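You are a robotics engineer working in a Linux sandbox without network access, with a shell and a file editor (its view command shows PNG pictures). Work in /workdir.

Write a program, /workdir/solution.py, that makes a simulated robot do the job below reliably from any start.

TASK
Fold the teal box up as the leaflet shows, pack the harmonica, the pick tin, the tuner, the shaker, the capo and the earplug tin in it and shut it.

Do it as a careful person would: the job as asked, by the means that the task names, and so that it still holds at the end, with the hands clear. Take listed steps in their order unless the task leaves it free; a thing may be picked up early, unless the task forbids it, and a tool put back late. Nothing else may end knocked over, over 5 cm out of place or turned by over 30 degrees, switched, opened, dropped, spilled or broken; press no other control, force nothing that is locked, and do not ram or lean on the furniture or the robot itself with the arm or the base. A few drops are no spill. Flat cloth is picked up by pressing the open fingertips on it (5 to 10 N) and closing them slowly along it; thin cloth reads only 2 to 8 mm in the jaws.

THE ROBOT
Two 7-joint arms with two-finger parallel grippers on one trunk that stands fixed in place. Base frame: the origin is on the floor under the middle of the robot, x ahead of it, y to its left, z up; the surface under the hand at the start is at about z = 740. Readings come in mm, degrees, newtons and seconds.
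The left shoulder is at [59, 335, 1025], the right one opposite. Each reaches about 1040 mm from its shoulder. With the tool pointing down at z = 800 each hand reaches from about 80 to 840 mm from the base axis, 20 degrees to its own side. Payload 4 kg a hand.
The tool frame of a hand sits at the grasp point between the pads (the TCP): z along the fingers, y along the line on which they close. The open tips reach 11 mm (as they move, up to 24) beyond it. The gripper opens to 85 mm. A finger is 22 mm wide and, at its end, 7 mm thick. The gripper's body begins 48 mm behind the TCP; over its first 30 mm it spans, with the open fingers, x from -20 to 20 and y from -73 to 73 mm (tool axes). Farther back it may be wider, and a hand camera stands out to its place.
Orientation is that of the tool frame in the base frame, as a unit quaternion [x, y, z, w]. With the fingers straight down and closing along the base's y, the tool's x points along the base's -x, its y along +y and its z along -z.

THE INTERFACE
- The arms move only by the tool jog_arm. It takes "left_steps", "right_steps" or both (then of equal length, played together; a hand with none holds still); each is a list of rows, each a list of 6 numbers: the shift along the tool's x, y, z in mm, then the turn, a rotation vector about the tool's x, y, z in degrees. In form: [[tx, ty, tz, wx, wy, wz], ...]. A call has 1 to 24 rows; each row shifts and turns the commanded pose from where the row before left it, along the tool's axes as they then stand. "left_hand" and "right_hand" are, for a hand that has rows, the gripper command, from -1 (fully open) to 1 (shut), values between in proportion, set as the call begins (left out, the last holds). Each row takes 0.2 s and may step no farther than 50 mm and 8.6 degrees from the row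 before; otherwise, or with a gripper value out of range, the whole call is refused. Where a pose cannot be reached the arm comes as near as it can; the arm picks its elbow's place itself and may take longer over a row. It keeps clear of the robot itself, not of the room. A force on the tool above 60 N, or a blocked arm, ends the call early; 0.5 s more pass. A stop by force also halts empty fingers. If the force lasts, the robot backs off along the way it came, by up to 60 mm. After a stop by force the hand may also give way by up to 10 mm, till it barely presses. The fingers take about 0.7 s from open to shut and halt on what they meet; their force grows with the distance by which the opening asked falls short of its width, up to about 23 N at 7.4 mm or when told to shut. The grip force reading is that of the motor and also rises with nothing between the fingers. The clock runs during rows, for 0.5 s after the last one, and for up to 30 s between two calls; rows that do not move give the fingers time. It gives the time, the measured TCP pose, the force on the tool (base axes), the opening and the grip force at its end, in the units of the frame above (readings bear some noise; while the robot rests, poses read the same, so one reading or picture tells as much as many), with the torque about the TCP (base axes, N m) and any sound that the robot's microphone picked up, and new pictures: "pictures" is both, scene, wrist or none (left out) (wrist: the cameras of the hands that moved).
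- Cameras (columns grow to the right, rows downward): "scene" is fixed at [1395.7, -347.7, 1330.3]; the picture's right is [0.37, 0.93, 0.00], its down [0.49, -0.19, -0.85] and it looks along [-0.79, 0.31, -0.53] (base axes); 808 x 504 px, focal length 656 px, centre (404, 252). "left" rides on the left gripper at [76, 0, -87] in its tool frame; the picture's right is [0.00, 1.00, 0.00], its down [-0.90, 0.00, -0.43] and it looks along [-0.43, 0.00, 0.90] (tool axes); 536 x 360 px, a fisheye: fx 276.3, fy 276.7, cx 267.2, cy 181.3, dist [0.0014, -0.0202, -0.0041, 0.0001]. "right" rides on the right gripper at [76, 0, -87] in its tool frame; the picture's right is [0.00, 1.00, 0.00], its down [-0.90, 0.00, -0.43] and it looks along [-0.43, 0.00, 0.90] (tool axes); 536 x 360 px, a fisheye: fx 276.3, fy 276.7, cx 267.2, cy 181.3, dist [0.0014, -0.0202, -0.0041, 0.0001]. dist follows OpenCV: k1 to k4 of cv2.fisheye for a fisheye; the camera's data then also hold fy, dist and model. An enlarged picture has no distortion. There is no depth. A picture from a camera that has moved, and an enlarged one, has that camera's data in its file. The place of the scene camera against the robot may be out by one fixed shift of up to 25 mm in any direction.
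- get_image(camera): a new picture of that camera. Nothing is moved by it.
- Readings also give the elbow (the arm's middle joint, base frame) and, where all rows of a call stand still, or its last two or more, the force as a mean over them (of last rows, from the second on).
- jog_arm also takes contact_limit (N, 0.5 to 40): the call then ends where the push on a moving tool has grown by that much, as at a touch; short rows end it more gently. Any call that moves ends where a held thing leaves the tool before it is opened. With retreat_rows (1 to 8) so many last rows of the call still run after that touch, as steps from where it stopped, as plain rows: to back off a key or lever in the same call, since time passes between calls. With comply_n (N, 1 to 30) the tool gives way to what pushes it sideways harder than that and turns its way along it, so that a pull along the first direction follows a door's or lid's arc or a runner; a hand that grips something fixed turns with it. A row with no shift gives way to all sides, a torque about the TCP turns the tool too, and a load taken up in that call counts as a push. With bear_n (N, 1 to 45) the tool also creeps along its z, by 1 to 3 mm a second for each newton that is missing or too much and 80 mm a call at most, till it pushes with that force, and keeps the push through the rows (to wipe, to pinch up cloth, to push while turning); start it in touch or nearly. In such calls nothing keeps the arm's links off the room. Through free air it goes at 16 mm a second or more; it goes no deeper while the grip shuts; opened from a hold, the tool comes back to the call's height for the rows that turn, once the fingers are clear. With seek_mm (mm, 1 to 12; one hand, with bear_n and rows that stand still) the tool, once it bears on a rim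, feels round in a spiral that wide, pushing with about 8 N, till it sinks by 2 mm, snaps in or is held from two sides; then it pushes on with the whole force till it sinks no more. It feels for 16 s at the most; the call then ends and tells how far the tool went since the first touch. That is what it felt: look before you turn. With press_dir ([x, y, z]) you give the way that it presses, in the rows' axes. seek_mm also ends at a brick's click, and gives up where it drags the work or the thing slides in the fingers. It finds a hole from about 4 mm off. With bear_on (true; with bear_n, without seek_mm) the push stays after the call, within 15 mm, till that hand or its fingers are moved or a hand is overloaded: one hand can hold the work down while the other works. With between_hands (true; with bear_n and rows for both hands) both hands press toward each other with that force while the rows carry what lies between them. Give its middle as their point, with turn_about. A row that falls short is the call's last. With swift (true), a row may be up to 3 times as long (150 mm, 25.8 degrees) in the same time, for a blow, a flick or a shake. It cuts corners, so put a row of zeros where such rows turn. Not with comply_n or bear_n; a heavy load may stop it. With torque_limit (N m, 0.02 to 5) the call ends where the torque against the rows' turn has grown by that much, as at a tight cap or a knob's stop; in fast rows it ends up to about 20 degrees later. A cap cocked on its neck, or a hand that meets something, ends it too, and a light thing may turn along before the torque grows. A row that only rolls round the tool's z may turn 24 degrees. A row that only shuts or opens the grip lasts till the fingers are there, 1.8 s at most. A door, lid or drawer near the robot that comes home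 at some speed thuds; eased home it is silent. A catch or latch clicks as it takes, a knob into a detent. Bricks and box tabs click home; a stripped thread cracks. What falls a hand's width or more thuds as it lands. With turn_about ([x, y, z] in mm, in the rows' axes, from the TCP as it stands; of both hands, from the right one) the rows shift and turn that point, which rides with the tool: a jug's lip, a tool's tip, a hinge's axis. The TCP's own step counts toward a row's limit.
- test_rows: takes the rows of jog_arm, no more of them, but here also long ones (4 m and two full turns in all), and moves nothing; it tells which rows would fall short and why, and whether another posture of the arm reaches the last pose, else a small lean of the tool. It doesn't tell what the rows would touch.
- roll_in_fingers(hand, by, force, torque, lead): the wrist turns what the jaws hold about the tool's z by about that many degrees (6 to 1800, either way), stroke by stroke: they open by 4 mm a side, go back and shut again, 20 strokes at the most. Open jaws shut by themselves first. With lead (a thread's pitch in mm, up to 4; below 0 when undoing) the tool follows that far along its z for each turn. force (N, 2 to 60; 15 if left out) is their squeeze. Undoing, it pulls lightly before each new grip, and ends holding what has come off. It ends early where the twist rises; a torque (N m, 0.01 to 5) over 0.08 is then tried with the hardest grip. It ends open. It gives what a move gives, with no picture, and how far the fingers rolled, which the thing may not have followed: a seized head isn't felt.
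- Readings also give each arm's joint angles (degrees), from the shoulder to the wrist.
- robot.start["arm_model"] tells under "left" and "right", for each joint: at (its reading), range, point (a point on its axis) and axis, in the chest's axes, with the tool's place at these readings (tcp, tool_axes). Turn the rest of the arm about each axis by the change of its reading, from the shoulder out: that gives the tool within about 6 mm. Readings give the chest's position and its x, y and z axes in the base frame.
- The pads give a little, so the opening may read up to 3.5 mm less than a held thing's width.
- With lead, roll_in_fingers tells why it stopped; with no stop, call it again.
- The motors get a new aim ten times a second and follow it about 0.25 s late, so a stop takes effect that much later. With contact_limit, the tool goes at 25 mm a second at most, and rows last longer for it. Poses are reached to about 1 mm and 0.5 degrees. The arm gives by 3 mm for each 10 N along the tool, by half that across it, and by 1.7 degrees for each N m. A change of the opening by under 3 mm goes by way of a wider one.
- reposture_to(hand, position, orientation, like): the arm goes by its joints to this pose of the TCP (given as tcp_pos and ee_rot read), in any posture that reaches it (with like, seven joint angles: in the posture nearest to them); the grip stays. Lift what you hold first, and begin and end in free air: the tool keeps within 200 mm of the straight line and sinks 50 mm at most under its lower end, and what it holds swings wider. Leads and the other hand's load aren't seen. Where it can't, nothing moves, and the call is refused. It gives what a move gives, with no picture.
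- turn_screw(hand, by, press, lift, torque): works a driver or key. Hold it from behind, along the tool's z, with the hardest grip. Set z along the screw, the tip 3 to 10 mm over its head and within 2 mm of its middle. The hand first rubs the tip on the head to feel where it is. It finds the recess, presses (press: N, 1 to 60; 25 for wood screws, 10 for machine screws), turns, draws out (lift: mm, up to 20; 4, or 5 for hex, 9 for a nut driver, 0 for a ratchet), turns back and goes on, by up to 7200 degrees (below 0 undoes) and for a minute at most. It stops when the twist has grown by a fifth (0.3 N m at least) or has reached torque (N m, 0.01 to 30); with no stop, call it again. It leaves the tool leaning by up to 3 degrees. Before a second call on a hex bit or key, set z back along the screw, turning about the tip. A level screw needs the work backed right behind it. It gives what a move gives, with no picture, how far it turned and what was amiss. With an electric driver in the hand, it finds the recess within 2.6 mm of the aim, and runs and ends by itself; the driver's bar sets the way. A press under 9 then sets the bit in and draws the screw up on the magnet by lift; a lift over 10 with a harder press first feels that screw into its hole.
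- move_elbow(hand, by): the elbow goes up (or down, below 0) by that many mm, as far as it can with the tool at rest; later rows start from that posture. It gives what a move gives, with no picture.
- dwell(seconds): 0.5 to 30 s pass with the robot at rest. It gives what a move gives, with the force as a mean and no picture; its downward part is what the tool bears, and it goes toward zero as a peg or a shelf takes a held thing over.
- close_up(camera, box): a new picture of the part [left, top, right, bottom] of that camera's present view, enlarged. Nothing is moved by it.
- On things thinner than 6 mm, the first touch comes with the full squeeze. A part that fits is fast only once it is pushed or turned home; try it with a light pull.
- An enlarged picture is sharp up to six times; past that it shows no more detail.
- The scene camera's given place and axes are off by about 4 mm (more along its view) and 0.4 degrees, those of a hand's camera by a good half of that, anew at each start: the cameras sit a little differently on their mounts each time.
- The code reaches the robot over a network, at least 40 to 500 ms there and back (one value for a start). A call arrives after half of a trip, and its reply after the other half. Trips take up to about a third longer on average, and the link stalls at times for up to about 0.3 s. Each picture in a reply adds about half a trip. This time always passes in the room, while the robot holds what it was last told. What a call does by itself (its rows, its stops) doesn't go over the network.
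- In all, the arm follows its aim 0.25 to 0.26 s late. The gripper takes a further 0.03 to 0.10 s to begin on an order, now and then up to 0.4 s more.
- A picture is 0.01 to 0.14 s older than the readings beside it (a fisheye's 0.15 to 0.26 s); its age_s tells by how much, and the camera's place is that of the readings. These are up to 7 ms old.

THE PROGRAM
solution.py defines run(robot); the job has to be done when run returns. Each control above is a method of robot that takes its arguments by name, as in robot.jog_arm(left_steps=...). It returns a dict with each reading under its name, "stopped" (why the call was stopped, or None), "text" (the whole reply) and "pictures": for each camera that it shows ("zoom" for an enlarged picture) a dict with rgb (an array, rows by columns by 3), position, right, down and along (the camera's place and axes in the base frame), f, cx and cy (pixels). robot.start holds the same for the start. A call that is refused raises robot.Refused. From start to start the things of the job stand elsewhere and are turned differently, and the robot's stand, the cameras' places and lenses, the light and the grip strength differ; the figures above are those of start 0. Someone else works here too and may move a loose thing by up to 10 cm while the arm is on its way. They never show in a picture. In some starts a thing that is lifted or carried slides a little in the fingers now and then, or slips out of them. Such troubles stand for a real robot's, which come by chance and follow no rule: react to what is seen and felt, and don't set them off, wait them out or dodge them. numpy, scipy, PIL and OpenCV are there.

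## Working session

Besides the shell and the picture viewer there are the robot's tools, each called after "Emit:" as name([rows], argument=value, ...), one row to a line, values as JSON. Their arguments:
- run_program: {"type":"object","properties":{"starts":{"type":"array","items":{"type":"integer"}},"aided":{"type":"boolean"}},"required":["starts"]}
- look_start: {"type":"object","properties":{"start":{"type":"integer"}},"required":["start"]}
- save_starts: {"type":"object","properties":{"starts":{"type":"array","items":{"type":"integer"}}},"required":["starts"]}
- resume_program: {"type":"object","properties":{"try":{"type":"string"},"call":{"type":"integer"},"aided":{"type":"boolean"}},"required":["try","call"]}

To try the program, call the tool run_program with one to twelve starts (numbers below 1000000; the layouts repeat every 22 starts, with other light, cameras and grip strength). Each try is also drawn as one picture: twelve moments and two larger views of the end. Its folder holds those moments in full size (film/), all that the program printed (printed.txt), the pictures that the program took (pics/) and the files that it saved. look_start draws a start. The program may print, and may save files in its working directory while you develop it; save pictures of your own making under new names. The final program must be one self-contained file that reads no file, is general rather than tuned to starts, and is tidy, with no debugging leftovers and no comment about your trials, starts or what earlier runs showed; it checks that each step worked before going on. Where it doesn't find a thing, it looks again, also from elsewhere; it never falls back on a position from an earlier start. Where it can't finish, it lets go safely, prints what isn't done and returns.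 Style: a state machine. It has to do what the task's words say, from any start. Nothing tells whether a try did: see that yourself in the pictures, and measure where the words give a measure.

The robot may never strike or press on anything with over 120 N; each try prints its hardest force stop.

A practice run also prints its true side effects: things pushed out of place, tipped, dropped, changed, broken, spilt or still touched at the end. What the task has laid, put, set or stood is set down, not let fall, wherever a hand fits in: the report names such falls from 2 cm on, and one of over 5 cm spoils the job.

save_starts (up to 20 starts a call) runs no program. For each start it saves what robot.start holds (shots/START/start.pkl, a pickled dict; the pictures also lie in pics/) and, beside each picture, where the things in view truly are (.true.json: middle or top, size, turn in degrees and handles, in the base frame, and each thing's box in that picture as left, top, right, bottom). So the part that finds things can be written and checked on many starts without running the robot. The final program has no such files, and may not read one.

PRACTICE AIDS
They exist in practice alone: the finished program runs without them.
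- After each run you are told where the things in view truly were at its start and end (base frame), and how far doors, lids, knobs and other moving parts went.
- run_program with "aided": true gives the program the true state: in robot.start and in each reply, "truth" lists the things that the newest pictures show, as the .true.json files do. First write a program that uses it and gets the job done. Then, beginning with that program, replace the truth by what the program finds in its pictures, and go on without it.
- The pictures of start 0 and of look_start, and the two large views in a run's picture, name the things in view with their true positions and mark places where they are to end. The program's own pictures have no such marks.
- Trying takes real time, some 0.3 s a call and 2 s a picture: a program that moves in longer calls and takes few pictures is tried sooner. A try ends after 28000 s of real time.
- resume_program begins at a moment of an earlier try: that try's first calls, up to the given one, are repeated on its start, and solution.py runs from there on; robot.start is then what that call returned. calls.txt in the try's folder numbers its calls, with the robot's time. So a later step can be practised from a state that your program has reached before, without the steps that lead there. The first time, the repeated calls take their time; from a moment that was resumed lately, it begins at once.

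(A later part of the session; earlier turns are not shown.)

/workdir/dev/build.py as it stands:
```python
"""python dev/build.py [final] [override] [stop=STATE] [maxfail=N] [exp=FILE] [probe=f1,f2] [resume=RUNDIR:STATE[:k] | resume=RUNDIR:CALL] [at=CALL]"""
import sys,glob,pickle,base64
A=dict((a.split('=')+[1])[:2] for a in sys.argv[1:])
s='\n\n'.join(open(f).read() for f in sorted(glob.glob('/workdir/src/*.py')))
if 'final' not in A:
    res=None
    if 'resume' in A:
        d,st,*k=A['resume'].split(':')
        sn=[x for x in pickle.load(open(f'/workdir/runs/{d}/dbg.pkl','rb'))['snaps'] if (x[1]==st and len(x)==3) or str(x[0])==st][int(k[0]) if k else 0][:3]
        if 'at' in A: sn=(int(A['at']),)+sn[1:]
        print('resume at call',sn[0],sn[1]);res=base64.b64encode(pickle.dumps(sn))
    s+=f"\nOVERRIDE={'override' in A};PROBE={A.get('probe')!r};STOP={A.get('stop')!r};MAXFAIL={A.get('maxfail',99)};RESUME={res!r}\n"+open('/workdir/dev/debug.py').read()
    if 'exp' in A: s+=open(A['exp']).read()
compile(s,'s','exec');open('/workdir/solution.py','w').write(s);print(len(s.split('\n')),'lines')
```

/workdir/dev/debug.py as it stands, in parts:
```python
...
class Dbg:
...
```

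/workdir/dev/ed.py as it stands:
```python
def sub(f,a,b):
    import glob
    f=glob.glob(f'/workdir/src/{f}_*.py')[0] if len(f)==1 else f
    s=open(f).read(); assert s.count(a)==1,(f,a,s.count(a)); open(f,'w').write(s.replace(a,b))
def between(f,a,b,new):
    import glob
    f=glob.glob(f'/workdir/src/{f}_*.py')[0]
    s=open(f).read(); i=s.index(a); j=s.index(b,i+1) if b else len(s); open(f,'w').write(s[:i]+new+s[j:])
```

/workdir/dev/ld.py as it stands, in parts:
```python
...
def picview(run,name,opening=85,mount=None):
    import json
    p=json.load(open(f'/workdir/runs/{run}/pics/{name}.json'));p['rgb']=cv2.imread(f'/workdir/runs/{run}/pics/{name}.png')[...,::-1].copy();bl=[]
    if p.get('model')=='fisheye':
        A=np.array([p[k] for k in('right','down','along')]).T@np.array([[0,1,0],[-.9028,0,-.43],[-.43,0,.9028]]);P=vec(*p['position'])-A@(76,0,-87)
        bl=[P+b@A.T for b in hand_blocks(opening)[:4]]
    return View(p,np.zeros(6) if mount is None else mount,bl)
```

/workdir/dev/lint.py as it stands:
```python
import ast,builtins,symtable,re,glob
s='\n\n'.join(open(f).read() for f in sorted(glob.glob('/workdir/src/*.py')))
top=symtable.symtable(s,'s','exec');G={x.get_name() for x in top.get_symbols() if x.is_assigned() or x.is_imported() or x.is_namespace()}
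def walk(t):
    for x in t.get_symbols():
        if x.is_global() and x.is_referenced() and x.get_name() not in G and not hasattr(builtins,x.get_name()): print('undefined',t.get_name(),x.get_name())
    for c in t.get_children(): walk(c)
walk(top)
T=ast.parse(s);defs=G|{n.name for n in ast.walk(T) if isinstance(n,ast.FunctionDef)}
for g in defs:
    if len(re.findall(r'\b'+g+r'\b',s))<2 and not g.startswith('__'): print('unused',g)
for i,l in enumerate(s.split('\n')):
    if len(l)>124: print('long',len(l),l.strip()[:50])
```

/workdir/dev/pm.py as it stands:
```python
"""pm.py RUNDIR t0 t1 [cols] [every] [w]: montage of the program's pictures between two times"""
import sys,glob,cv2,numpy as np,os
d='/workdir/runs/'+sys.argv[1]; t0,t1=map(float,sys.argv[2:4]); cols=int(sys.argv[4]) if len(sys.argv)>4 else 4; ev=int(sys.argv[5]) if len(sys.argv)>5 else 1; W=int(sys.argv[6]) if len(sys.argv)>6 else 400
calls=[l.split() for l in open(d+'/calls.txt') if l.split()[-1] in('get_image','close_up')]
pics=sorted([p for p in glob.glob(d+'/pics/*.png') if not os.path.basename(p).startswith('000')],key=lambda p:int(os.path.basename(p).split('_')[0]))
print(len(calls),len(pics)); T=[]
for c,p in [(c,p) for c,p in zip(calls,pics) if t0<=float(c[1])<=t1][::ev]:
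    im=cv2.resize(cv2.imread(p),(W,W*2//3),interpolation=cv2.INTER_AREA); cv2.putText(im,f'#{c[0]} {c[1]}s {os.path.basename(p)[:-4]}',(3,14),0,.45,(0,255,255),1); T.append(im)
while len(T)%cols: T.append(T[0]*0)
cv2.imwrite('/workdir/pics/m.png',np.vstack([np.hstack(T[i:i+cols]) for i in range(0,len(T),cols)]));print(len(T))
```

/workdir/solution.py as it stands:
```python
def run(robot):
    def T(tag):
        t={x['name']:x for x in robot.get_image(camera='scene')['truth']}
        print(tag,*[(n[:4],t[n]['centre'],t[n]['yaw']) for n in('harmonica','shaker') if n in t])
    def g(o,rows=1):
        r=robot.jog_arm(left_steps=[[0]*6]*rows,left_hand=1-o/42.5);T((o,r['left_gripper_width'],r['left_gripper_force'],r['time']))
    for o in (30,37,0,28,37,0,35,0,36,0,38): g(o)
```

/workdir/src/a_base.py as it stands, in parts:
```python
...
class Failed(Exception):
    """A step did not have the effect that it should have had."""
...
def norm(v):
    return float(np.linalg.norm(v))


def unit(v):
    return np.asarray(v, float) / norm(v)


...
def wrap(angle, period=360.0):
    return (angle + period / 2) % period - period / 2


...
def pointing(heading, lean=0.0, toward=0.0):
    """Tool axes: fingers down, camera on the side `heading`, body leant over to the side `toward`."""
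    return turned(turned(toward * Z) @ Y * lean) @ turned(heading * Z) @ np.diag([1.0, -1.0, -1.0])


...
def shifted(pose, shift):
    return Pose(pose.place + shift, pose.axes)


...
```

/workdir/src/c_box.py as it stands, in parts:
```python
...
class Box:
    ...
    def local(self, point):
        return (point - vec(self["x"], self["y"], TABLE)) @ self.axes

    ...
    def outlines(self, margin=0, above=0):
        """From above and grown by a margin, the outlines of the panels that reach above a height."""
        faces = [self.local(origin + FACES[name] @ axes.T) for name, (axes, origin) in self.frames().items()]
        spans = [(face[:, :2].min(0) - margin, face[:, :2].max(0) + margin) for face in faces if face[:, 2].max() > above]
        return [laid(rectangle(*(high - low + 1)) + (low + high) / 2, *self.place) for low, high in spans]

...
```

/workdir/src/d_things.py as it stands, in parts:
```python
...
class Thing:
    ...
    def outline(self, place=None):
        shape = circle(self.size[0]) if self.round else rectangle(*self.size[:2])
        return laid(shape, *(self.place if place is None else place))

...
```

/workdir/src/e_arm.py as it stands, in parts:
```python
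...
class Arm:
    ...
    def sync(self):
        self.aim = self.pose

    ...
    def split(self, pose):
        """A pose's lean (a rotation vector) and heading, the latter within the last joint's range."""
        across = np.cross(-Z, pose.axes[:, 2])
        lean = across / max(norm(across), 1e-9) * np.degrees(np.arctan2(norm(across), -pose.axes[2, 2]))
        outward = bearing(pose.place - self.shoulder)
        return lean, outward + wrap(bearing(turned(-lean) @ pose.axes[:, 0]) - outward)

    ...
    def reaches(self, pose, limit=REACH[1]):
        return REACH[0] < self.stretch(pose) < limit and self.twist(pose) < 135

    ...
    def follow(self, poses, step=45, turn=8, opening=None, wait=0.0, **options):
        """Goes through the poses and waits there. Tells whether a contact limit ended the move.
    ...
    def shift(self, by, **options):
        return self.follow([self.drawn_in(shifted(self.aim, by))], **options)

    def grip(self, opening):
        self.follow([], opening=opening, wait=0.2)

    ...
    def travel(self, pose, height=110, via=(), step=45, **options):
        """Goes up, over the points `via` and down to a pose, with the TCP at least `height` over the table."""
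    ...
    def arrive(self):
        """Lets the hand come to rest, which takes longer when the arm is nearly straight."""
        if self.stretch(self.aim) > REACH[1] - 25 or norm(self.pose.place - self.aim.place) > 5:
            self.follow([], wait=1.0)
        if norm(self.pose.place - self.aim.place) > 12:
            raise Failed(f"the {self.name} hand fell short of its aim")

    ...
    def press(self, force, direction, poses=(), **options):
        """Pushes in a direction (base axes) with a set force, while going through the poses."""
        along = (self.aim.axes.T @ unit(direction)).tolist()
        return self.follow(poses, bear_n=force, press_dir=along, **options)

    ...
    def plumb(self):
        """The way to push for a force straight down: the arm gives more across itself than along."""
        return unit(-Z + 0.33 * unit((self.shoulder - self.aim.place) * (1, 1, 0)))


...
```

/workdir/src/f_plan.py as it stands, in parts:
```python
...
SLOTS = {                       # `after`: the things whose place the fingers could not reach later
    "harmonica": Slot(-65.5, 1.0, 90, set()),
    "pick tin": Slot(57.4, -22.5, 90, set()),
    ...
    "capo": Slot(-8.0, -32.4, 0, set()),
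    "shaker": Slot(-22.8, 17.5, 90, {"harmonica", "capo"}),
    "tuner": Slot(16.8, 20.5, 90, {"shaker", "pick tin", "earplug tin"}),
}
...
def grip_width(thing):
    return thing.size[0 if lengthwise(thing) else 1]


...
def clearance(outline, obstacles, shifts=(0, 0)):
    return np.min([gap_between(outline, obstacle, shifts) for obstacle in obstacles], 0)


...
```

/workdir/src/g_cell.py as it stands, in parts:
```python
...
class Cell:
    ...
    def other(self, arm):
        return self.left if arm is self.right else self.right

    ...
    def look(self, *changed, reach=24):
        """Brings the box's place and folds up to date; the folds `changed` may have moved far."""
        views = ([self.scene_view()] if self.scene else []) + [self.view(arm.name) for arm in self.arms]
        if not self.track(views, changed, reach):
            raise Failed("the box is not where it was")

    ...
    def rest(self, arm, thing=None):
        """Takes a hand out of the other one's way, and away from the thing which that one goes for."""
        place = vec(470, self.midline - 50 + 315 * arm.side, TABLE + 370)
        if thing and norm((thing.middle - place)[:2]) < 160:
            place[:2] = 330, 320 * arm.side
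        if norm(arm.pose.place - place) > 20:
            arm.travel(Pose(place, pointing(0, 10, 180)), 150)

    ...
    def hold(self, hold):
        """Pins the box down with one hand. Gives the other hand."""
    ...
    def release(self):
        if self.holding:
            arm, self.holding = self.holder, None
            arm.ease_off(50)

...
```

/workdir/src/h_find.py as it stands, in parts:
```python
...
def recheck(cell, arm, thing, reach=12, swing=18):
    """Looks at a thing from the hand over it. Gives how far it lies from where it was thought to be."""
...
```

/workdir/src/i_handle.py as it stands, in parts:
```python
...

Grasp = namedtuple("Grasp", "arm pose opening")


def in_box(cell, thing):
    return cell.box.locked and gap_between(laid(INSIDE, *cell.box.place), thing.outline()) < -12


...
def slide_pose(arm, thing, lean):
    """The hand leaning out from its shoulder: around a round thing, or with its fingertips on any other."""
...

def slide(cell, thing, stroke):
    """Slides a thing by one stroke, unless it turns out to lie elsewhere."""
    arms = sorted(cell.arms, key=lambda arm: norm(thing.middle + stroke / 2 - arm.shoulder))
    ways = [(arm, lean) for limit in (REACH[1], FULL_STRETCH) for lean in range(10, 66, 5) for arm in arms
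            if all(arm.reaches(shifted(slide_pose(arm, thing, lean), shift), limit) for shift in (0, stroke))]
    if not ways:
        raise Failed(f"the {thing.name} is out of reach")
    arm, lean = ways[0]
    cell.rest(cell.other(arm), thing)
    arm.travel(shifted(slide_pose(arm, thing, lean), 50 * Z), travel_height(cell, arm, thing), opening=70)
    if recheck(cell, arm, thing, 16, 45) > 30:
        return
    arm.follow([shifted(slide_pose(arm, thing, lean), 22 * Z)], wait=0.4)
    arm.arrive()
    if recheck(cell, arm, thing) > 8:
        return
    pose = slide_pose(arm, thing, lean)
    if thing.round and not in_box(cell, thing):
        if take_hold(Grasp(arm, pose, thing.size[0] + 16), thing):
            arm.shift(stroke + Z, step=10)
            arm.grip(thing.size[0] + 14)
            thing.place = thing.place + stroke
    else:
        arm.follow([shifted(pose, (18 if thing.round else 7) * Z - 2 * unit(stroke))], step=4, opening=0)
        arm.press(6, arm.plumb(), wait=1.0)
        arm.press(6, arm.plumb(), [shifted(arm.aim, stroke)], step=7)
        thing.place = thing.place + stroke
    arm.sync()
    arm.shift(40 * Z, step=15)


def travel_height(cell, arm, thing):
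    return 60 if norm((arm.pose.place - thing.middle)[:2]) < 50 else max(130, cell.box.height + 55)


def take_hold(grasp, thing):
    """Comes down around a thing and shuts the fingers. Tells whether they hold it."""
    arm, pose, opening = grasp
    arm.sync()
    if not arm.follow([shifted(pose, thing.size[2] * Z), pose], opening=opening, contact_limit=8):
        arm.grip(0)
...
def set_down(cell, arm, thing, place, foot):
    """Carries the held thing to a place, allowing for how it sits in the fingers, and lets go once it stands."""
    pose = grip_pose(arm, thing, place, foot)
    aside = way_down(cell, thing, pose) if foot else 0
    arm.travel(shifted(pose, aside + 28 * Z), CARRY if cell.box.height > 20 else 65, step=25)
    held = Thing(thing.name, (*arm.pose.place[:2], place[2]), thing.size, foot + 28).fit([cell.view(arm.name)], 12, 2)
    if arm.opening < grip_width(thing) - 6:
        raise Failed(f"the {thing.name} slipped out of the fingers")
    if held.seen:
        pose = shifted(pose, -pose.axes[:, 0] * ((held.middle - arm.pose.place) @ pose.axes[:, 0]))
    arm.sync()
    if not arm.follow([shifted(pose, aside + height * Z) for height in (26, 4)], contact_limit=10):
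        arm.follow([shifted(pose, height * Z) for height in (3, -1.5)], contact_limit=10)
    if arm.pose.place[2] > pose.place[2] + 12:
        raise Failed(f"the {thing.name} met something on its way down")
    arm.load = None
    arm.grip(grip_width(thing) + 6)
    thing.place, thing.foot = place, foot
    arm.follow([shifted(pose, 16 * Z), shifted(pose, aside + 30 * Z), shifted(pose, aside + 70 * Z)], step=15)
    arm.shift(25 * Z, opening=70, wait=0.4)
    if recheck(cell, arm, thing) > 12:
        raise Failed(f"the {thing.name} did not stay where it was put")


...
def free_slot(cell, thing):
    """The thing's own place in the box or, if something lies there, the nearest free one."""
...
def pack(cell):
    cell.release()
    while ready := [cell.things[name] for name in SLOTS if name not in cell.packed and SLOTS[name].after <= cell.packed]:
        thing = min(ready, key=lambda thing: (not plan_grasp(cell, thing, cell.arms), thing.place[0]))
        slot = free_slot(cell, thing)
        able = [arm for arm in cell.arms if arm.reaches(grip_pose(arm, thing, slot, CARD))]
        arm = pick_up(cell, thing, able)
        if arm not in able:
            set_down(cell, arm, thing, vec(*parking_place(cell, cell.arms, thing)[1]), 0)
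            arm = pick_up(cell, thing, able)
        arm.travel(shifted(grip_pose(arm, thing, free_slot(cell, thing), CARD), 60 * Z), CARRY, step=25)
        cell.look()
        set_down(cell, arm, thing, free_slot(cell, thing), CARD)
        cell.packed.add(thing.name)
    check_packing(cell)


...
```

```bash
cd /workdir
python - <<'E'
L=[l.split() for l in open('/workdir/runs/045_start159/calls.txt')]
s=''.join({'jog_arm':'j','get_image':'g','close_up':'c'}.get(l[-1],'x') for l in L)
import re
for m in re.finditer('jjgggjjggg',s): print(L[m.start()],s[m.start()-30:m.start()])
E
```

```text
['5', '21.5', 's', 'jog_arm'] 
['527', '782.4', 's', 'jog_arm'] gjgjjjjjgjgjgjgjjjjjgjgjgjjjjj
```

```bash
cd /workdir; python dev/pm.py 045_start159 756 790 4 1 330; sed -n 515,527p runs/045_start159/calls.txt | tr '\n' ';'
```

```text
173 173
12
515 766.3 s jog_arm;516 768.7 s jog_arm;517 768.8 s get_image;518 771.4 s jog_arm;519 771.5 s get_image;520 772.8 s jog_arm;521 772.9 s get_image;522 774.4 s jog_arm;523 775.9 s jog_arm;524 777.2 s jog_arm;525 778.6 s jog_arm;526 780.4 s jog_arm;527 782.4 s jog_arm;
```

View /workdir/pics/m.png

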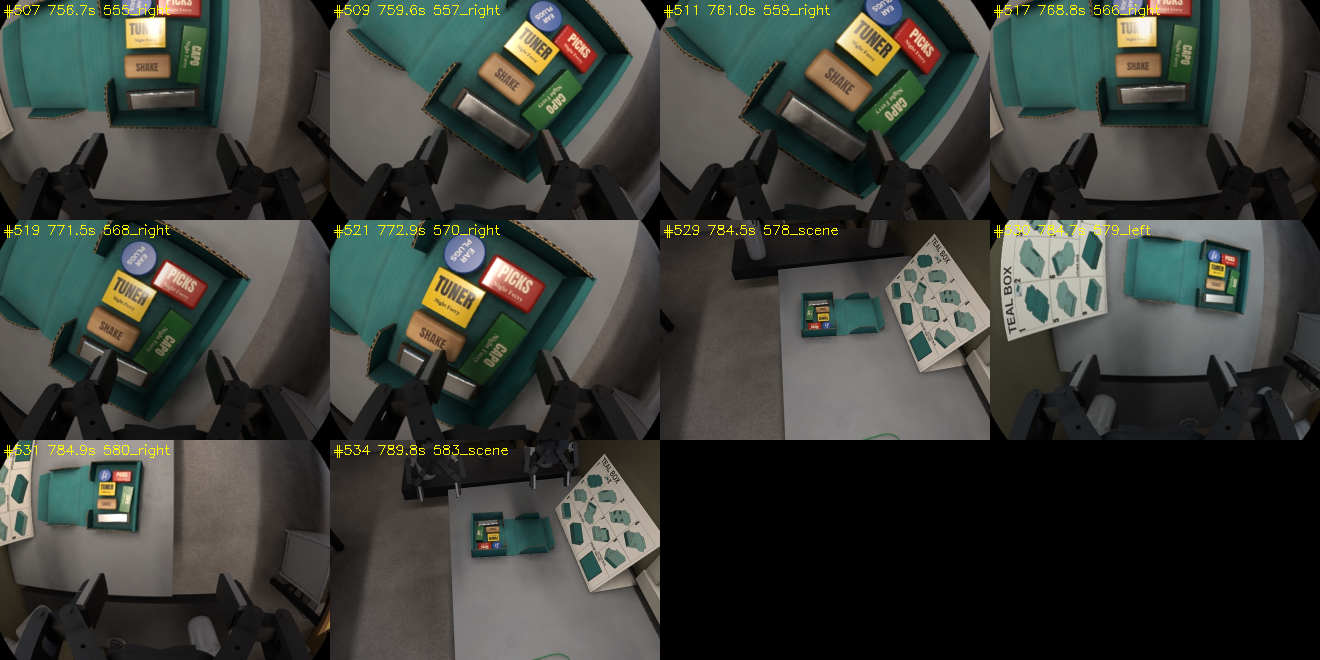

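```bash
cd /workdir/dev; python - <<'E'
from ed import *
between('i','    arm, lean = ways[0]\n','def travel_height','''    arm, lean = ways[0]
    by_box = clearance(thing.outline(), cell.box.outlines()) < 35
    cell.rest(cell.other(arm), thing)
    arm.travel(shifted(slide_pose(arm, thing, lean), 50 * Z), travel_height(cell, arm, thing), opening=70)
    if recheck(cell, arm, thing, 16, 45) > 30:
        return
    arm.follow([shifted(slide_pose(arm, thing, lean), (40 if by_box else 22) * Z)], wait=0.4)
    arm.arrive()
    if recheck(cell, arm, thing) > 8:
        return
    pose = slide_pose(arm, thing, lean)
    if thing.round and not in_box(cell, thing):
        if take_hold(Grasp(arm, pose, thing.size[0] + 16), thing):
            arm.shift(stroke + Z, step=10)
            arm.grip(thing.size[0] + 14)
            thing.place = thing.place + stroke
    else:
        arm.grip(0)
        if not arm.follow([shifted(pose, (18 if thing.round else 7) * Z - 2 * unit(stroke))], contact_limit=8):
            arm.press(6, arm.plumb(), wait=1.0)
            arm.press(6, arm.plumb(), [shifted(arm.aim, stroke)], step=7)
            thing.place = thing.place + stroke
    arm.sync()
    arm.shift((70 if by_box else 40) * Z, step=15, wait=0.2)
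    if by_box:
        cell.look()


''')
sub('i','''    arm.grip(grip_width(thing) + 6)
''','''    for opening in arm.opening + vec(-2, 4):    # opened in one go, the fingers would flick the neighbours away
        arm.grip(opening)
''')
sub('i','''        set_down(cell, arm, thing, free_slot(cell, thing), CARD)
''','''        set_down(cell, arm, thing, free_slot(cell, thing), CARD)
        cell.look()
''')
sub('f','Slot(-22.8, 17.5','Slot(-21.8, 17.5')
sub('f','Slot(16.8, 20.5','Slot(17.2, 24.5')
E
cat > x3.py <<'E'
def local_truth(cell, tag):
    T = Dbg.truth; b = Box(*T['teal box']['centre'][:2], T['teal box']['yaw']); o = ''
    for n, s in SLOTS.items():
        e = b.local(vec(*T[n]['centre']))[:2] - (s.u, s.v); o += f" {n[:4]} {e[0]:3.0f},{e[1]:3.0f},{0 if n[0]=='e' else wrap(T[n]['yaw']-b['yaw']-s.turn,180):3.0f} |"
    print(tag, b.place, o)
def prep(cell):
    arm, t = cell.left, cell.things['shaker']; arm.sync(); cell.right.sync()
    for o in arm.opening + vec(-2, 4): arm.grip(o)
    arm.shift(90 * Z, step=15); t.place = vec(519.5, -62, -88); t.foot = CARD; cell.look(); cell.packed.add('shaker'); local_truth(cell, 'shaker')
    pack(cell); local_truth(cell, 'packed')
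    for n, s in (('capo', (0, -7)), ('capo', (0, 8)), ('tuner', (0, 12)), ('tuner', (0, -12)), ('shaker', (0, 12)), ('earplug tin', (8, 0)), ('earplug tin', (-8, 0)), ('pick tin', (8, 0)), ('pick tin', (-8, 0))):
        slide(cell, cell.things[n], vec(*s, 0)); local_truth(cell, (n[:4], s))
    raise SystemExit
E
cd ..; python dev/build.py exp=dev/x3.py resume=044_start134:480 at=484
```

```text
resume at call 484 pack
2010 lines
```

Emit:
resume_program(try="044_start134", call=484, aided=true)

```text
start 134: the program ran to its end; ended at 899 s after 155 calls; force stops 0; side effects: none; picture: runs/048_start134/film.png
truly, at the start (base frame, mm): teal box middle [647.0, -48.0, 741.0], turned 13.0 degrees; harmonica middle [370.0, -72.0, 750.0], turned 153.0 degrees; teal box inside top [646.0, -46.0, 743.0], turned 13.0 degrees; pick tin middle [390.0, 33.0, 748.0], turned -89.0 degrees; tuner middle [268.0, -107.0, 751.0], turned 82.0 degrees; shaker middle [958.0, 99.0, 750.0], turned 122.0 degrees; capo middle [852.0, 22.0, 749.0], turned -86.0 degrees; earplug tin middle [877.0, -103.0, 749.0], turned 148.0 degrees; teal box left front ear middle [552.0, -170.0, 741.0], turned to -0.0 degrees (shut 90.0, open 0.0); teal box lid flap middle [584.0, 216.0, 741.0], turned to 0.0 degrees (shut 90.0, open 0.0); teal box left lid wing middle [496.0, 110.0, 741.0], turned to 0.0 degrees (shut 90.0, open 0.0); teal box left side middle [530.0, -75.0, 741.0], turned to 0.0 degrees (shut 90.0, open 0.0); leaflet middle [667.0, 391.0, 873.0], turned -2.0 degrees; teal box lid middle [604.0, 133.0, 741.0], turned to -0.0 degrees (shut 90.0, open 0.0); teal box inner wall middle [681.0, -192.0, 741.0], turned to 0.0 degrees (shut 90.0, open 0.0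); teal box wall top middle [675.0, -166.0, 741.0], turned to -0.0 degrees (shut 90.0, open 0.0)
truly, at the end (base frame, mm): teal box middle [547.0, -69.0, 741.0], turned 3.0 degrees; harmonica middle [482.0, -72.0, 753.0], turned -83.0 degrees; teal box inside top [547.0, -67.0, 743.0], turned 3.0 degrees; pick tin middle [605.0, -88.0, 751.0], turned -87.0 degrees; tuner middle [562.0, -53.0, 754.0], turned 93.0 degrees; shaker middle [521.0, -43.0, 753.0], turned 93.0 degrees; capo middle [540.0, -101.0, 752.0], turned 2.0 degrees; earplug tin middle [603.0, -36.0, 752.0], turned -135.0 degrees; teal box right side middle [643.0, -64.0, 765.0], turned to 89.2 degrees (shut 90.0, open 0.0); teal box right front ear middle [618.0, -134.0, 765.0], turned to 89.6 degrees (shut 90.0, open 0.0); teal box wall top middle [551.0, -138.0, 789.0], turned to 90.1 degrees (shut 90.0, open 0.0); teal box inner wall middle [550.0, -134.0, 765.0], turned to 89.0 degrees (shut 90.0, open 0.0); teal box front wall middle [551.0, -141.0, 765.0], turned to 89.4 degrees (shut 90.0, open 0.0); teal box right back ear middle [613.0, 4.0, 765.0], turned to 88.3 degrees (shut 90.0, open 0.0); teal box back wall middle [541.0, 26.0, 742.0], turned to 0.0 degrees (shut 90.0, open 0.0); teal box left side middle [450.0, -75.0, 765.0], turned to 89.2 degrees (shut 90.0, open 0.0)
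truly, parts that move: teal box left front ear turns from 90 (shut) to 0 (open) degrees: -0 at the start, -0 to -0 on the way, -0 at the end; teal box lid flap turns from 90 (shut) to 0 (open) degrees: 0 at the start, 0 to 50.2 on the way, 50.2 at the end; teal box left lid wing turns from 90 (shut) to 0 (open) degrees: 0 at the start, 0 to 91.3 on the way, 91.3 at the end; teal box left side turns from 90 (shut) to 0 (open) degrees: 0 at the start, 0 to 89.2 on the way, 89.2 at the end; teal box lid turns from 90 (shut) to 0 (open) degrees: -0 at the start, -0 to -0 on the way, -0 at the end; teal box inner wall turns from 90 (shut) to 0 (open) degrees: 0 at the start, 0 to 89 on the way, 89 at the end; teal box wall top turns from 90 (shut) to 0 (open) degrees: -0 at the start, -0 to 90.2 on the way, 90.1 at the end; teal box left back ear turns from 90 (shut) to 0 (open) degrees: 87.6 at the start, 87.5 to 87.6 on the way, 87.5 at the end
shaker (545.0, -78.0, 3.0)  harm  -5, -0,  4 | pick   1,  0,  0 | earp   0,  0,  0 | capo   0,  2,  0 | shak  -2, -0,  0 | tune -295,-39,-11 |
packed (545.0, -78.0, 3.0)  harm   0, -1,  4 | pick   1,  0,  0 | earp   0,  0,  0 | capo   0,  1, -1 | shak  -2, -0,  0 | tune   0, -0,  0 |
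('capo', (0, -7)) (545.0, -80.0, 3.0)  harm   0,  0,  3 | pick   1,  1,  0 | earp   0,  1,  0 | capo  -1,  1, -1 | shak  -2, -0,  0 | tune   0,  1,  0 |
('capo', (0, 8)) (546.0, -75.0, 3.0)  harm  -1, -1,  3 | pick   1,  1,  0 | earp  -1,  0,  0 | capo  -2,  1, -1 | shak  -3, -0,  0 | tune   0, -0,  0 |
('tune', (0, 12)) (547.0, -69.0, 3.0)  harm  -1, -1,  4 | pick   1,  1,  0 | earp  -1,  0,  0 | capo  -1,  1, -1 | shak  -3, -0,  0 | tune   0, -0,  0 |
('tune', (0, -12)) (547.0, -69.0, 3.0)  harm  -1, -1,  4 | pick   1,  1,  0 | earp  -1,  0,  0 | capo  -1,  1, -1 | shak  -3, -0,  0 | tune  -1, -9,  0 |
('shak', (0, 12)) (547.0, -69.0, 3.0)  harm  -1, -1,  4 | pick   1,  1,  0 | earp  -1,  0,  0 | capo  -1,  1, -1 | shak  -3, 10,  0 | tune  -1, -9,  0 |
('earp', (8, 0)) (547.0, -69.0, 3.0)  harm   0, -1,  4 | pick   1,  1,  0 | earp   5,  1,  0 | capo  -1,  1, -1 | shak  -3, 10,  0 | tune  -1, -9,  0 |
('earp', (-8, 0)) (547.0, -69.0, 3.0)  harm  -1, -1,  4 | pick   1,  1,  0 | earp  -2,  0,  0 | capo  -1,  1, -1 | shak  -3, 10,  0 | tune  -1, -9,  0 |
('pick', (8, 0)) (547.0, -69.0, 3.0)  harm   0, -1,  4 | pick   7,  1,  0 | earp  -2,  0,  0 | capo  -1,  1, -1 | shak  -3, 10,  0 | tune  -1, -9,  0 |
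('pick', (-8, 0)) (547.0, -69.0, 3.0)  harm   0, -1,  4 | pick  -0,  0,  0 | earp  -2,  0,  0 | capo  -1,  1, -1 | shak  -3, 10,  0 | tune  -1, -9,  0 |
```

```bash
cd /workdir/dev; python - <<'E'
from ed import *
between('i','def slide(cell','def travel_height','''def slide(cell, thing, stroke):
    """Slides a thing by one stroke, unless it turns out to lie elsewhere. The box is kept from going along."""
    arms = sorted(cell.arms, key=lambda arm: norm(thing.middle + stroke / 2 - arm.shoulder))
    ways = [(arm, lean) for limit in (REACH[1], FULL_STRETCH) for lean in range(10, 66, 5)
            for arm in ([cell.right] if in_box(cell, thing) else arms)
            if all(arm.reaches(shifted(slide_pose(arm, thing, lean), shift), limit) for shift in (0, stroke))]
    if not ways:
        raise Failed(f"the {thing.name} is out of reach")
    arm, lean = ways[0]
    by_box = clearance(thing.outline(), cell.box.outlines()) < 35
    cell.rest(cell.other(arm), thing)
    if in_box(cell, thing):
        cell.hold(HOLD_FOR_SLIDING)
    arm.travel(shifted(slide_pose(arm, thing, lean), 50 * Z), travel_height(cell, arm, thing), opening=70)
    if recheck(cell, arm, thing, 16, 45) < 30:
        arm.follow([shifted(slide_pose(arm, thing, lean), (40 if by_box else 22) * Z)], wait=0.4)
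        arm.arrive()
        if recheck(cell, arm, thing) < 8:
            drag(cell, arm, thing, slide_pose(arm, thing, lean), stroke)
            arm.sync()
            arm.shift((70 if by_box else 40) * Z, step=15, wait=0.2)
    cell.release()
    if by_box:
        cell.look()


def drag(cell, arm, thing, pose, stroke):
    """Draws a round thing between the fingers if there is room, and any other under the fingertips."""
    if thing.round and not in_box(cell, thing):
        if not take_hold(Grasp(arm, pose, thing.size[0] + 16), thing):
            return
        arm.shift(stroke + Z, step=10)
        arm.grip(thing.size[0] + 14)
    else:
        arm.grip(0)
        if arm.follow([shifted(pose, (18 if thing.round else 7) * Z - 2 * unit(stroke))], contact_limit=10):
            return
        arm.press(6, arm.plumb(), wait=1.0)
        arm.press(6, arm.plumb(), [shifted(arm.aim, stroke)], step=7)
    thing.place = thing.place + stroke


''')
sub('i','''Grasp = namedtuple("Grasp", "arm pose opening")
''','''Grasp = namedtuple("Grasp", "arm pose opening")
HOLD_FOR_SLIDING = Hold("left", vec(0, 210, CARD), pointing(0, 10, 90), 30, -60)
''')
sub('f','Slot(-65.5, 1.0','Slot(-67.0, 1.0')
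sub('x3.py',", ('shaker', (0, 12)), ('earplug tin', (8, 0)), ('earplug tin', (-8, 0)), ('pick tin', (8, 0)), ('pick tin', (-8, 0))",", ('earplug tin', (5, 12)), ('earplug tin', (-5, -12))")
E
cd ..; python dev/build.py exp=dev/x3.py resume=044_start134:480 at=484
```

```text
resume at call 484 pack
2018 lines
```

Emit:
resume_program(try="044_start134", call=484, aided=true)

```text
start 134: the program ran to its end; ended at 962 s after 191 calls; force stops 0; side effects: none; picture: runs/049_start134/film.png
truly, at the start (base frame, mm): teal box middle [647.0, -48.0, 741.0], turned 13.0 degrees; harmonica middle [370.0, -72.0, 750.0], turned 153.0 degrees; teal box inside top [646.0, -46.0, 743.0], turned 13.0 degrees; pick tin middle [390.0, 33.0, 748.0], turned -89.0 degrees; tuner middle [268.0, -107.0, 751.0], turned 82.0 degrees; shaker middle [958.0, 99.0, 750.0], turned 122.0 degrees; capo middle [852.0, 22.0, 749.0], turned -86.0 degrees; earplug tin middle [877.0, -103.0, 749.0], turned 148.0 degrees; teal box left front ear middle [552.0, -170.0, 741.0], turned to -0.0 degrees (shut 90.0, open 0.0); teal box lid flap middle [584.0, 216.0, 741.0], turned to 0.0 degrees (shut 90.0, open 0.0); teal box left lid wing middle [496.0, 110.0, 741.0], turned to 0.0 degrees (shut 90.0, open 0.0); teal box left side middle [530.0, -75.0, 741.0], turned to 0.0 degrees (shut 90.0, open 0.0); leaflet middle [667.0, 391.0, 873.0], turned -2.0 degrees; teal box lid middle [604.0, 133.0, 741.0], turned to -0.0 degrees (shut 90.0, open 0.0); teal box inner wall middle [681.0, -192.0, 741.0], turned to 0.0 degrees (shut 90.0, open 0.0); teal box wall top middle [675.0, -166.0, 741.0], turned to -0.0 degrees (shut 90.0, open 0.0)
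truly, at the end (base frame, mm): teal box middle [545.0, -78.0, 741.0], turned 3.0 degrees; harmonica middle [480.0, -81.0, 753.0], turned -83.0 degrees; teal box inside top [545.0, -77.0, 743.0], turned 3.0 degrees; pick tin middle [604.0, -96.0, 751.0], turned -87.0 degrees; tuner middle [561.0, -53.0, 754.0], turned 93.0 degrees; shaker middle [520.0, -62.0, 753.0], turned 93.0 degrees; capo middle [537.0, -110.0, 752.0], turned 3.0 degrees; earplug tin middle [604.0, -45.0, 752.0], turned -134.0 degrees; teal box lid flap middle [531.0, 185.0, 756.0], turned to 50.1 degrees (shut 90.0, open 0.0); teal box lid middle [535.0, 107.0, 741.0], turned to -0.0 degrees (shut 90.0, open 0.0); teal box right back ear middle [612.0, -6.0, 765.0], turned to 88.3 degrees (shut 90.0, open 0.0); teal box right side middle [642.0, -73.0, 765.0], turned to 89.2 degrees (shut 90.0, open 0.0); teal box right lid wing middle [625.0, 114.0, 759.0], turned to 95.4 degrees (shut 90.0, open 0.0); teal box left lid wing middle [444.0, 105.0, 759.0], turned to 91.2 degrees (shut 90.0, open 0.0); teal box wall top middle [549.0, -147.0, 789.0], turned to 90.0 degrees (shut 90.0, open 0.0); teal box right front ear middle [616.0, -143.0, 765.0], turned to 89.6 degrees (shut 90.0, open 0.0)
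truly, parts that move: teal box left front ear turns from 90 (shut) to 0 (open) degrees: -0 at the start, -0 to 89.6 on the way, 89.6 at the end; teal box lid flap turns from 90 (shut) to 0 (open) degrees: 0 at the start, 0 to 50.2 on the way, 50.1 at the end; teal box left lid wing turns from 90 (shut) to 0 (open) degrees: 0 at the start, 0 to 91.3 on the way, 91.2 at the end; teal box left side turns from 90 (shut) to 0 (open) degrees: 0 at the start, 0 to 89.2 on the way, 89.2 at the end; teal box lid turns from 90 (shut) to 0 (open) degrees: -0 at the start, -0 to -0 on the way, -0 at the end; teal box inner wall turns from 90 (shut) to 0 (open) degrees: 0 at the start, 0 to 89.1 on the way, 89.1 at the end; teal box wall top turns from 90 (shut) to 0 (open) degrees: -0 at the start, -0 to 90.2 on the way, 90 at the end; teal box left back ear turns from 90 (shut) to 0 (open) degrees: 87.6 at the start, 87.5 to 87.6 on the way, 87.5 at the end
shaker (545.0, -78.0, 3.0)  harm  -3, -0,  4 | pick   1,  0,  0 | earp   0,  0,  0 | capo   0,  2,  0 | shak  -2, -0,  0 | tune -295,-39,-11 |
packed (545.0, -78.0, 3.0)  harm   2, -1,  4 | pick   1,  0,  0 | earp   0,  0,  0 | capo   0,  1, -1 | shak  -2, -0,  0 | tune   0, -0,  0 |
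('capo', (0, -7)) (545.0, -78.0, 3.0)  harm   2, -1,  4 | pick   1,  0,  0 | earp   0,  0,  0 | capo  -2, -6, -1 | shak  -2, -0,  0 | tune   1, -0,  0 |
('capo', (0, 8)) (545.0, -78.0, 3.0)  harm   2, -1,  4 | pick   1,  0,  0 | earp   0,  0,  0 | capo  -2,  1,  0 | shak  -2, -0,  0 | tune   0, -0,  0 |
('tune', (0, 12)) (545.0, -78.0, 3.0)  harm   2, -1,  4 | pick   1,  0,  0 | earp   0,  0,  0 | capo  -2,  1,  0 | shak  -2, -0,  0 | tune   2, 12,  0 |
('tune', (0, -12)) (545.0, -78.0, 3.0)  harm   2, -1,  4 | pick   1,  1,  0 | earp   0,  0,  0 | capo  -2,  1,  0 | shak  -2, -0,  0 | tune   0, -0,  0 |
('earp', (5, 12)) (545.0, -78.0, 3.0)  harm   2, -1,  4 | pick   1,  1,  0 | earp   5,  7,  0 | capo  -2,  1,  0 | shak  -2, -0,  0 | tune   0, -0,  0 |
('earp', (-5, -12)) (545.0, -78.0, 3.0)  harm   2, -1,  4 | pick   1,  1,  0 | earp   1,  0,  0 | capo  -2,  1,  0 | shak  -2, -0,  0 | tune   0, -0,  0 |
```

```bash
cd /workdir
python dev/build.py; python dev/lint.py
```

```text
2005 lines
```

Emit:
run_program(starts=[164,165,166,167,168,169,170,171,172,173,174,175], aided=true)

```text
start 164: the program ran to its end; ended at 1110 s after 675 calls; force stops 0; side effects: none; picture: runs/050_start164/film.png
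truly, at the start (base frame, mm): teal box middle [634.0, -27.0, 741.0], turned -1.0 degrees; harmonica middle [404.0, 104.0, 750.0], turned -72.0 degrees; teal box inside top [634.0, -25.0, 743.0], turned -1.0 degrees; pick tin middle [376.0, -171.0, 748.0], turned 158.0 degrees; tuner middle [420.0, -96.0, 751.0], turned -96.0 degrees; shaker middle [838.0, -102.0, 750.0], turned 127.0 degrees; capo middle [933.0, 16.0, 749.0], turned -45.0 degrees; earplug tin middle [774.0, -201.0, 749.0], turned -9.0 degrees; teal box left lid wing middle [527.0, 163.0, 741.0], turned to 0.0 degrees (shut 90.0, open 0.0); teal box left back ear middle [515.0, 70.0, 741.0], turned to 0.0 degrees (shut 90.0, open 0.0); teal box lid middle [637.0, 158.0, 741.0], turned to -0.0 degrees (shut 90.0, open 0.0); teal box lid flap middle [638.0, 244.0, 741.0], turned to 0.0 degrees (shut 90.0, open 0.0); leaflet middle [650.0, 387.0, 873.0], turned -1.0 degrees; teal box back wall middle [635.0, 68.0, 741.0], turned to -0.0 degrees (shut 90.0, open 0.0); teal box left front ear middle [512.0, -122.0, 741.0], turned to -0.0 degrees (shut 90.0, open 0.0); teal box left side middle [513.0, -25.0, 741.0], turned to 0.0 degrees (shut 90.0, open 0.0)
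truly, at the end (base frame, mm): teal box middle [537.0, -91.0, 741.0], turned -1.0 degrees; teal box wall top middle [537.0, -159.0, 789.0], turned to 89.9 degrees (shut 90.0, open 0.0); teal box front wall middle [536.0, -162.0, 765.0], turned to 89.4 degrees (shut 90.0, open 0.0); teal box lid flap middle [537.0, -151.0, 769.0], turned to 86.8 degrees (shut 90.0, open 0.0); teal box inner wall middle [537.0, -155.0, 765.0], turned to 89.2 degrees (shut 90.0, open 0.0); teal box right front ear middle [604.0, -160.0, 765.0], turned to 89.6 degrees (shut 90.0, open 0.0); teal box back wall middle [538.0, -18.0, 765.0], turned to 87.3 degrees (shut 90.0, open 0.0); teal box right back ear middle [608.0, -23.0, 765.0], turned to 89.4 degrees (shut 90.0, open 0.0); teal box lid middle [537.0, -83.0, 788.0], turned to 92.8 degrees (shut 90.0, open 0.0); teal box right lid wing middle [628.0, -87.0, 771.0], turned to 94.5 degrees (shut 90.0, open 0.0); teal box right side middle [634.0, -91.0, 765.0], turned to 89.3 degrees (shut 90.0, open 0.0); teal box left side middle [440.0, -90.0, 765.0], turned to 89.3 degrees (shut 90.0, open 0.0); leaflet middle [650.0, 387.0, 873.0], turned -1.0 degrees
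truly, parts that move: teal box left lid wing turns from 90 (shut) to 0 (open) degrees: 0 at the start, 0 to 163 on the way, 92.5 at the end; teal box left back ear turns from 90 (shut) to 0 (open) degrees: 0 at the start, -18.8 to 154.4 on the way, 89.4 at the end; teal box lid turns from 90 (shut) to 0 (open) degrees: -0 at the start, -0.5 to 92.8 on the way, 92.8 at the end; teal box lid flap turns from 90 (shut) to 0 (open) degrees: 0 at the start, 0 to 105.9 on the way, 86.8 at the end; teal box back wall turns from 90 (shut) to 0 (open) degrees: -0 at the start, -0.2 to 90.5 on the way, 87.3 at the end; teal box left front ear turns from 90 (shut) to 0 (open) degrees: -0 at the start, -18.8 to 155.7 on the way, 89.9 at the end; teal box left side turns from 90 (shut) to 0 (open) degrees: 0 at the start, 0 to 142.9 on the way, 89.3 at the end; teal box right lid wing turns from 90 (shut) to 0 (open) degrees: 0 at the start, 0 to 170.7 on the way, 94.5 at the end
Trying to pack the things: the tuner met something on its way down.
END done

start 165: the program ran to its end; ended at 1064 s after 624 calls; force stops 0; side effects: none; picture: runs/050_start165/film.png
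truly, at the start (base frame, mm): teal box middle [632.0, 52.0, 741.0], turned 3.0 degrees; harmonica middle [325.0, 12.0, 750.0], turned -35.0 degrees; teal box inside top [632.0, 54.0, 743.0], turned 3.0 degrees; pick tin middle [320.0, 129.0, 748.0], turned 162.0 degrees; tuner middle [428.0, 175.0, 751.0], turned -66.0 degrees; shaker middle [989.0, 7.0, 750.0], turned -178.0 degrees; capo middle [815.0, 147.0, 749.0], turned -59.0 degrees; earplug tin middle [905.0, -47.0, 749.0], turned -176.0 degrees; teal box left lid wing middle [512.0, 234.0, 741.0], turned to 0.0 degrees (shut 90.0, open 0.0); teal box left back ear middle [507.0, 140.0, 741.0], turned to 0.0 degrees (shut 90.0, open 0.0); teal box lid middle [621.0, 237.0, 741.0], turned to -0.0 degrees (shut 90.0, open 0.0); teal box back wall middle [626.0, 147.0, 741.0], turned to -0.0 degrees (shut 90.0, open 0.0); teal box lid flap middle [617.0, 322.0, 741.0], turned to 0.0 degrees (shut 90.0, open 0.0); teal box left side middle [512.0, 45.0, 741.0], turned to 0.0 degrees (shut 90.0, open 0.0); leaflet middle [592.0, 480.0, 873.0], turned 5.0 degrees; teal box right lid wing middle [731.0, 246.0, 741.0], turned to 0.0 degrees (shut 90.0, open 0.0)
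truly, at the end (base frame, mm): teal box middle [514.0, 6.0, 741.0], turned -1.0 degrees; pick tin middle [570.0, -15.0, 751.0], turned 90.0 degrees; teal box wall top middle [513.0, -63.0, 789.0], turned to 86.9 degrees (shut 90.0, open 0.0); teal box front wall middle [513.0, -66.0, 765.0], turned to 89.4 degrees (shut 90.0, open 0.0); teal box lid flap middle [513.0, -55.0, 770.0], turned to 87.0 degrees (shut 90.0, open 0.0); teal box inner wall middle [513.0, -59.0, 766.0], turned to 92.2 degrees (shut 90.0, open 0.0); teal box back wall middle [515.0, 78.0, 765.0], turned to 87.3 degrees (shut 90.0, open 0.0); teal box right front ear middle [580.0, -64.0, 765.0], turned to 89.6 degrees (shut 90.0, open 0.0); teal box right back ear middle [585.0, 73.0, 765.0], turned to 89.4 degrees (shut 90.0, open 0.0); teal box lid middle [514.0, 13.0, 789.0], turned to 92.6 degrees (shut 90.0, open 0.0); teal box right lid wing middle [604.0, 8.0, 771.0], turned to 95.4 degrees (shut 90.0, open 0.0); teal box right side middle [610.0, 4.0, 765.0], turned to 89.2 degrees (shut 90.0, open 0.0); teal box left side middle [417.0, 7.0, 765.0], turned to 89.2 degrees (shut 90.0, open 0.0); leaflet middle [592.0, 480.0, 873.0], turned 5.0 degrees
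truly, parts that move: teal box left lid wing turns from 90 (shut) to 0 (open) degrees: 0 at the start, 0 to 160.4 on the way, 91.3 at the end; teal box left back ear turns from 90 (shut) to 0 (open) degrees: 0 at the start, -18 to 155.1 on the way, 89.4 at the end; teal box lid turns from 90 (shut) to 0 (open) degrees: -0 at the start, -0.6 to 92.6 on the way, 92.6 at the end; teal box back wall turns from 90 (shut) to 0 (open) degrees: -0 at the start, -0.5 to 90.5 on the way, 87.3 at the end; teal box lid flap turns from 90 (shut) to 0 (open) degrees: 0 at the start, 0 to 108.1 on the way, 87 at the end; teal box left side turns from 90 (shut) to 0 (open) degrees: 0 at the start, 0 to 142.6 on the way, 89.2 at the end; teal box right lid wing turns from 90 (shut) to 0 (open) degrees: 0 at the start, 0 to 172 on the way, 95.4 at the end; teal box left front ear turns from 90 (shut) to 0 (open) degrees: -0 at the start, -18 to 155.9 on the way, 89.6 at the end
END done

start 166: the program ran to its end; ended at 1198 s after 714 calls; force stops 0; side effects: none; picture: runs/050_start166/film.png
truly, at the start (base frame, mm): teal box middle [637.0, 41.0, 741.0], turned -15.0 degrees; harmonica middle [390.0, 99.0, 750.0], turned -14.0 degrees; teal box inside top [638.0, 43.0, 743.0], turned -15.0 degrees; pick tin middle [342.0, 205.0, 748.0], turned -10.0 degrees; tuner middle [362.0, 1.0, 751.0], turned -19.0 degrees; shaker middle [961.0, -7.0, 750.0], turned 65.0 degrees; capo middle [909.0, 290.0, 749.0], turned -81.0 degrees; earplug tin middle [852.0, 55.0, 749.0], turned 93.0 degrees; teal box left lid wing middle [581.0, 252.0, 741.0], turned to 0.0 degrees (shut 90.0, open 0.0); teal box left back ear middle [547.0, 164.0, 741.0], turned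 to 0.0 degrees (shut 90.0, open 0.0); teal box left front ear middle [496.0, -21.0, 741.0], turned to -0.0 degrees (shut 90.0, open 0.0); teal box left side middle [521.0, 73.0, 741.0], turned to 0.0 degrees (shut 90.0, open 0.0); teal box inner wall middle [598.0, -102.0, 741.0], turned to -0.0 degrees (shut 90.0, open 0.0); teal box wall top middle [605.0, -76.0, 741.0], turned to -0.0 degrees (shut 90.0, open 0.0); leaflet middle [627.0, 495.0, 873.0], turned 0.0 degrees; teal box front wall middle [612.0, -50.0, 741.0], turned to -0.0 degrees (shut 90.0, open 0.0)
truly, at the end (base frame, mm): teal box middle [509.0, 20.0, 741.0], turned -7.0 degrees; teal box wall top middle [500.0, -48.0, 789.0], turned to 86.2 degrees (shut 90.0, open 0.0); teal box front wall middle [500.0, -51.0, 765.0], turned to 89.4 degrees (shut 90.0, open 0.0); teal box inner wall middle [501.0, -44.0, 766.0], turned to 92.9 degrees (shut 90.0, open 0.0); teal box lid flap middle [502.0, -40.0, 767.0], turned to 86.2 degrees (shut 90.0, open 0.0); teal box back wall middle [519.0, 92.0, 765.0], turned to 87.4 degrees (shut 90.0, open 0.0); teal box right front ear middle [567.0, -57.0, 765.0], turned to 89.6 degrees (shut 90.0, open 0.0); teal box right back ear middle [588.0, 79.0, 765.0], turned to 89.4 degrees (shut 90.0, open 0.0); teal box lid middle [510.0, 27.0, 788.0], turned to 93.4 degrees (shut 90.0, open 0.0); teal box right lid wing middle [599.0, 13.0, 770.0], turned to 95.5 degrees (shut 90.0, open 0.0); teal box left side middle [413.0, 33.0, 765.0], turned to 89.3 degrees (shut 90.0, open 0.0); teal box right side middle [605.0, 7.0, 765.0], turned to 89.3 degrees (shut 90.0, open 0.0); leaflet middle [627.0, 495.0, 873.0], turned 0.0 degrees
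truly, parts that move: teal box left lid wing turns from 90 (shut) to 0 (open) degrees: 0 at the start, 0 to 160.8 on the way, 91 at the end; teal box left back ear turns from 90 (shut) to 0 (open) degrees: 0 at the start, -23.2 to 155.5 on the way, 89.5 at the end; teal box left front ear turns from 90 (shut) to 0 (open) degrees: -0 at the start, -23.3 to 156 on the way, 89.6 at the end; teal box left side turns from 90 (shut) to 0 (open) degrees: 0 at the start, 0 to 144.5 on the way, 89.3 at the end; teal box inner wall turns from 90 (shut) to 0 (open) degrees: -0 at the start, -0.1 to 121.4 on the way, 92.9 at the end; teal box wall top turns from 90 (shut) to 0 (open) degrees: -0 at the start, -0 to 87.4 on the way, 86.2 at the end; teal box front wall turns from 90 (shut) to 0 (open) degrees: -0 at the start, -0.2 to 90.6 on the way, 89.4 at the end; teal box lid turns from 90 (shut) to 0 (open) degrees: -0 at the start, -0.2 to 93.4 on the way, 93.4 at the end
Trying to pack the things: the shaker met something on its way down.
Trying to pack the things: the shaker met something on its way down.
END done

start 167: the program ran to its end; ended at 1088 s after 593 calls; force stops 0; side effects: none; picture: runs/050_start167/film.png
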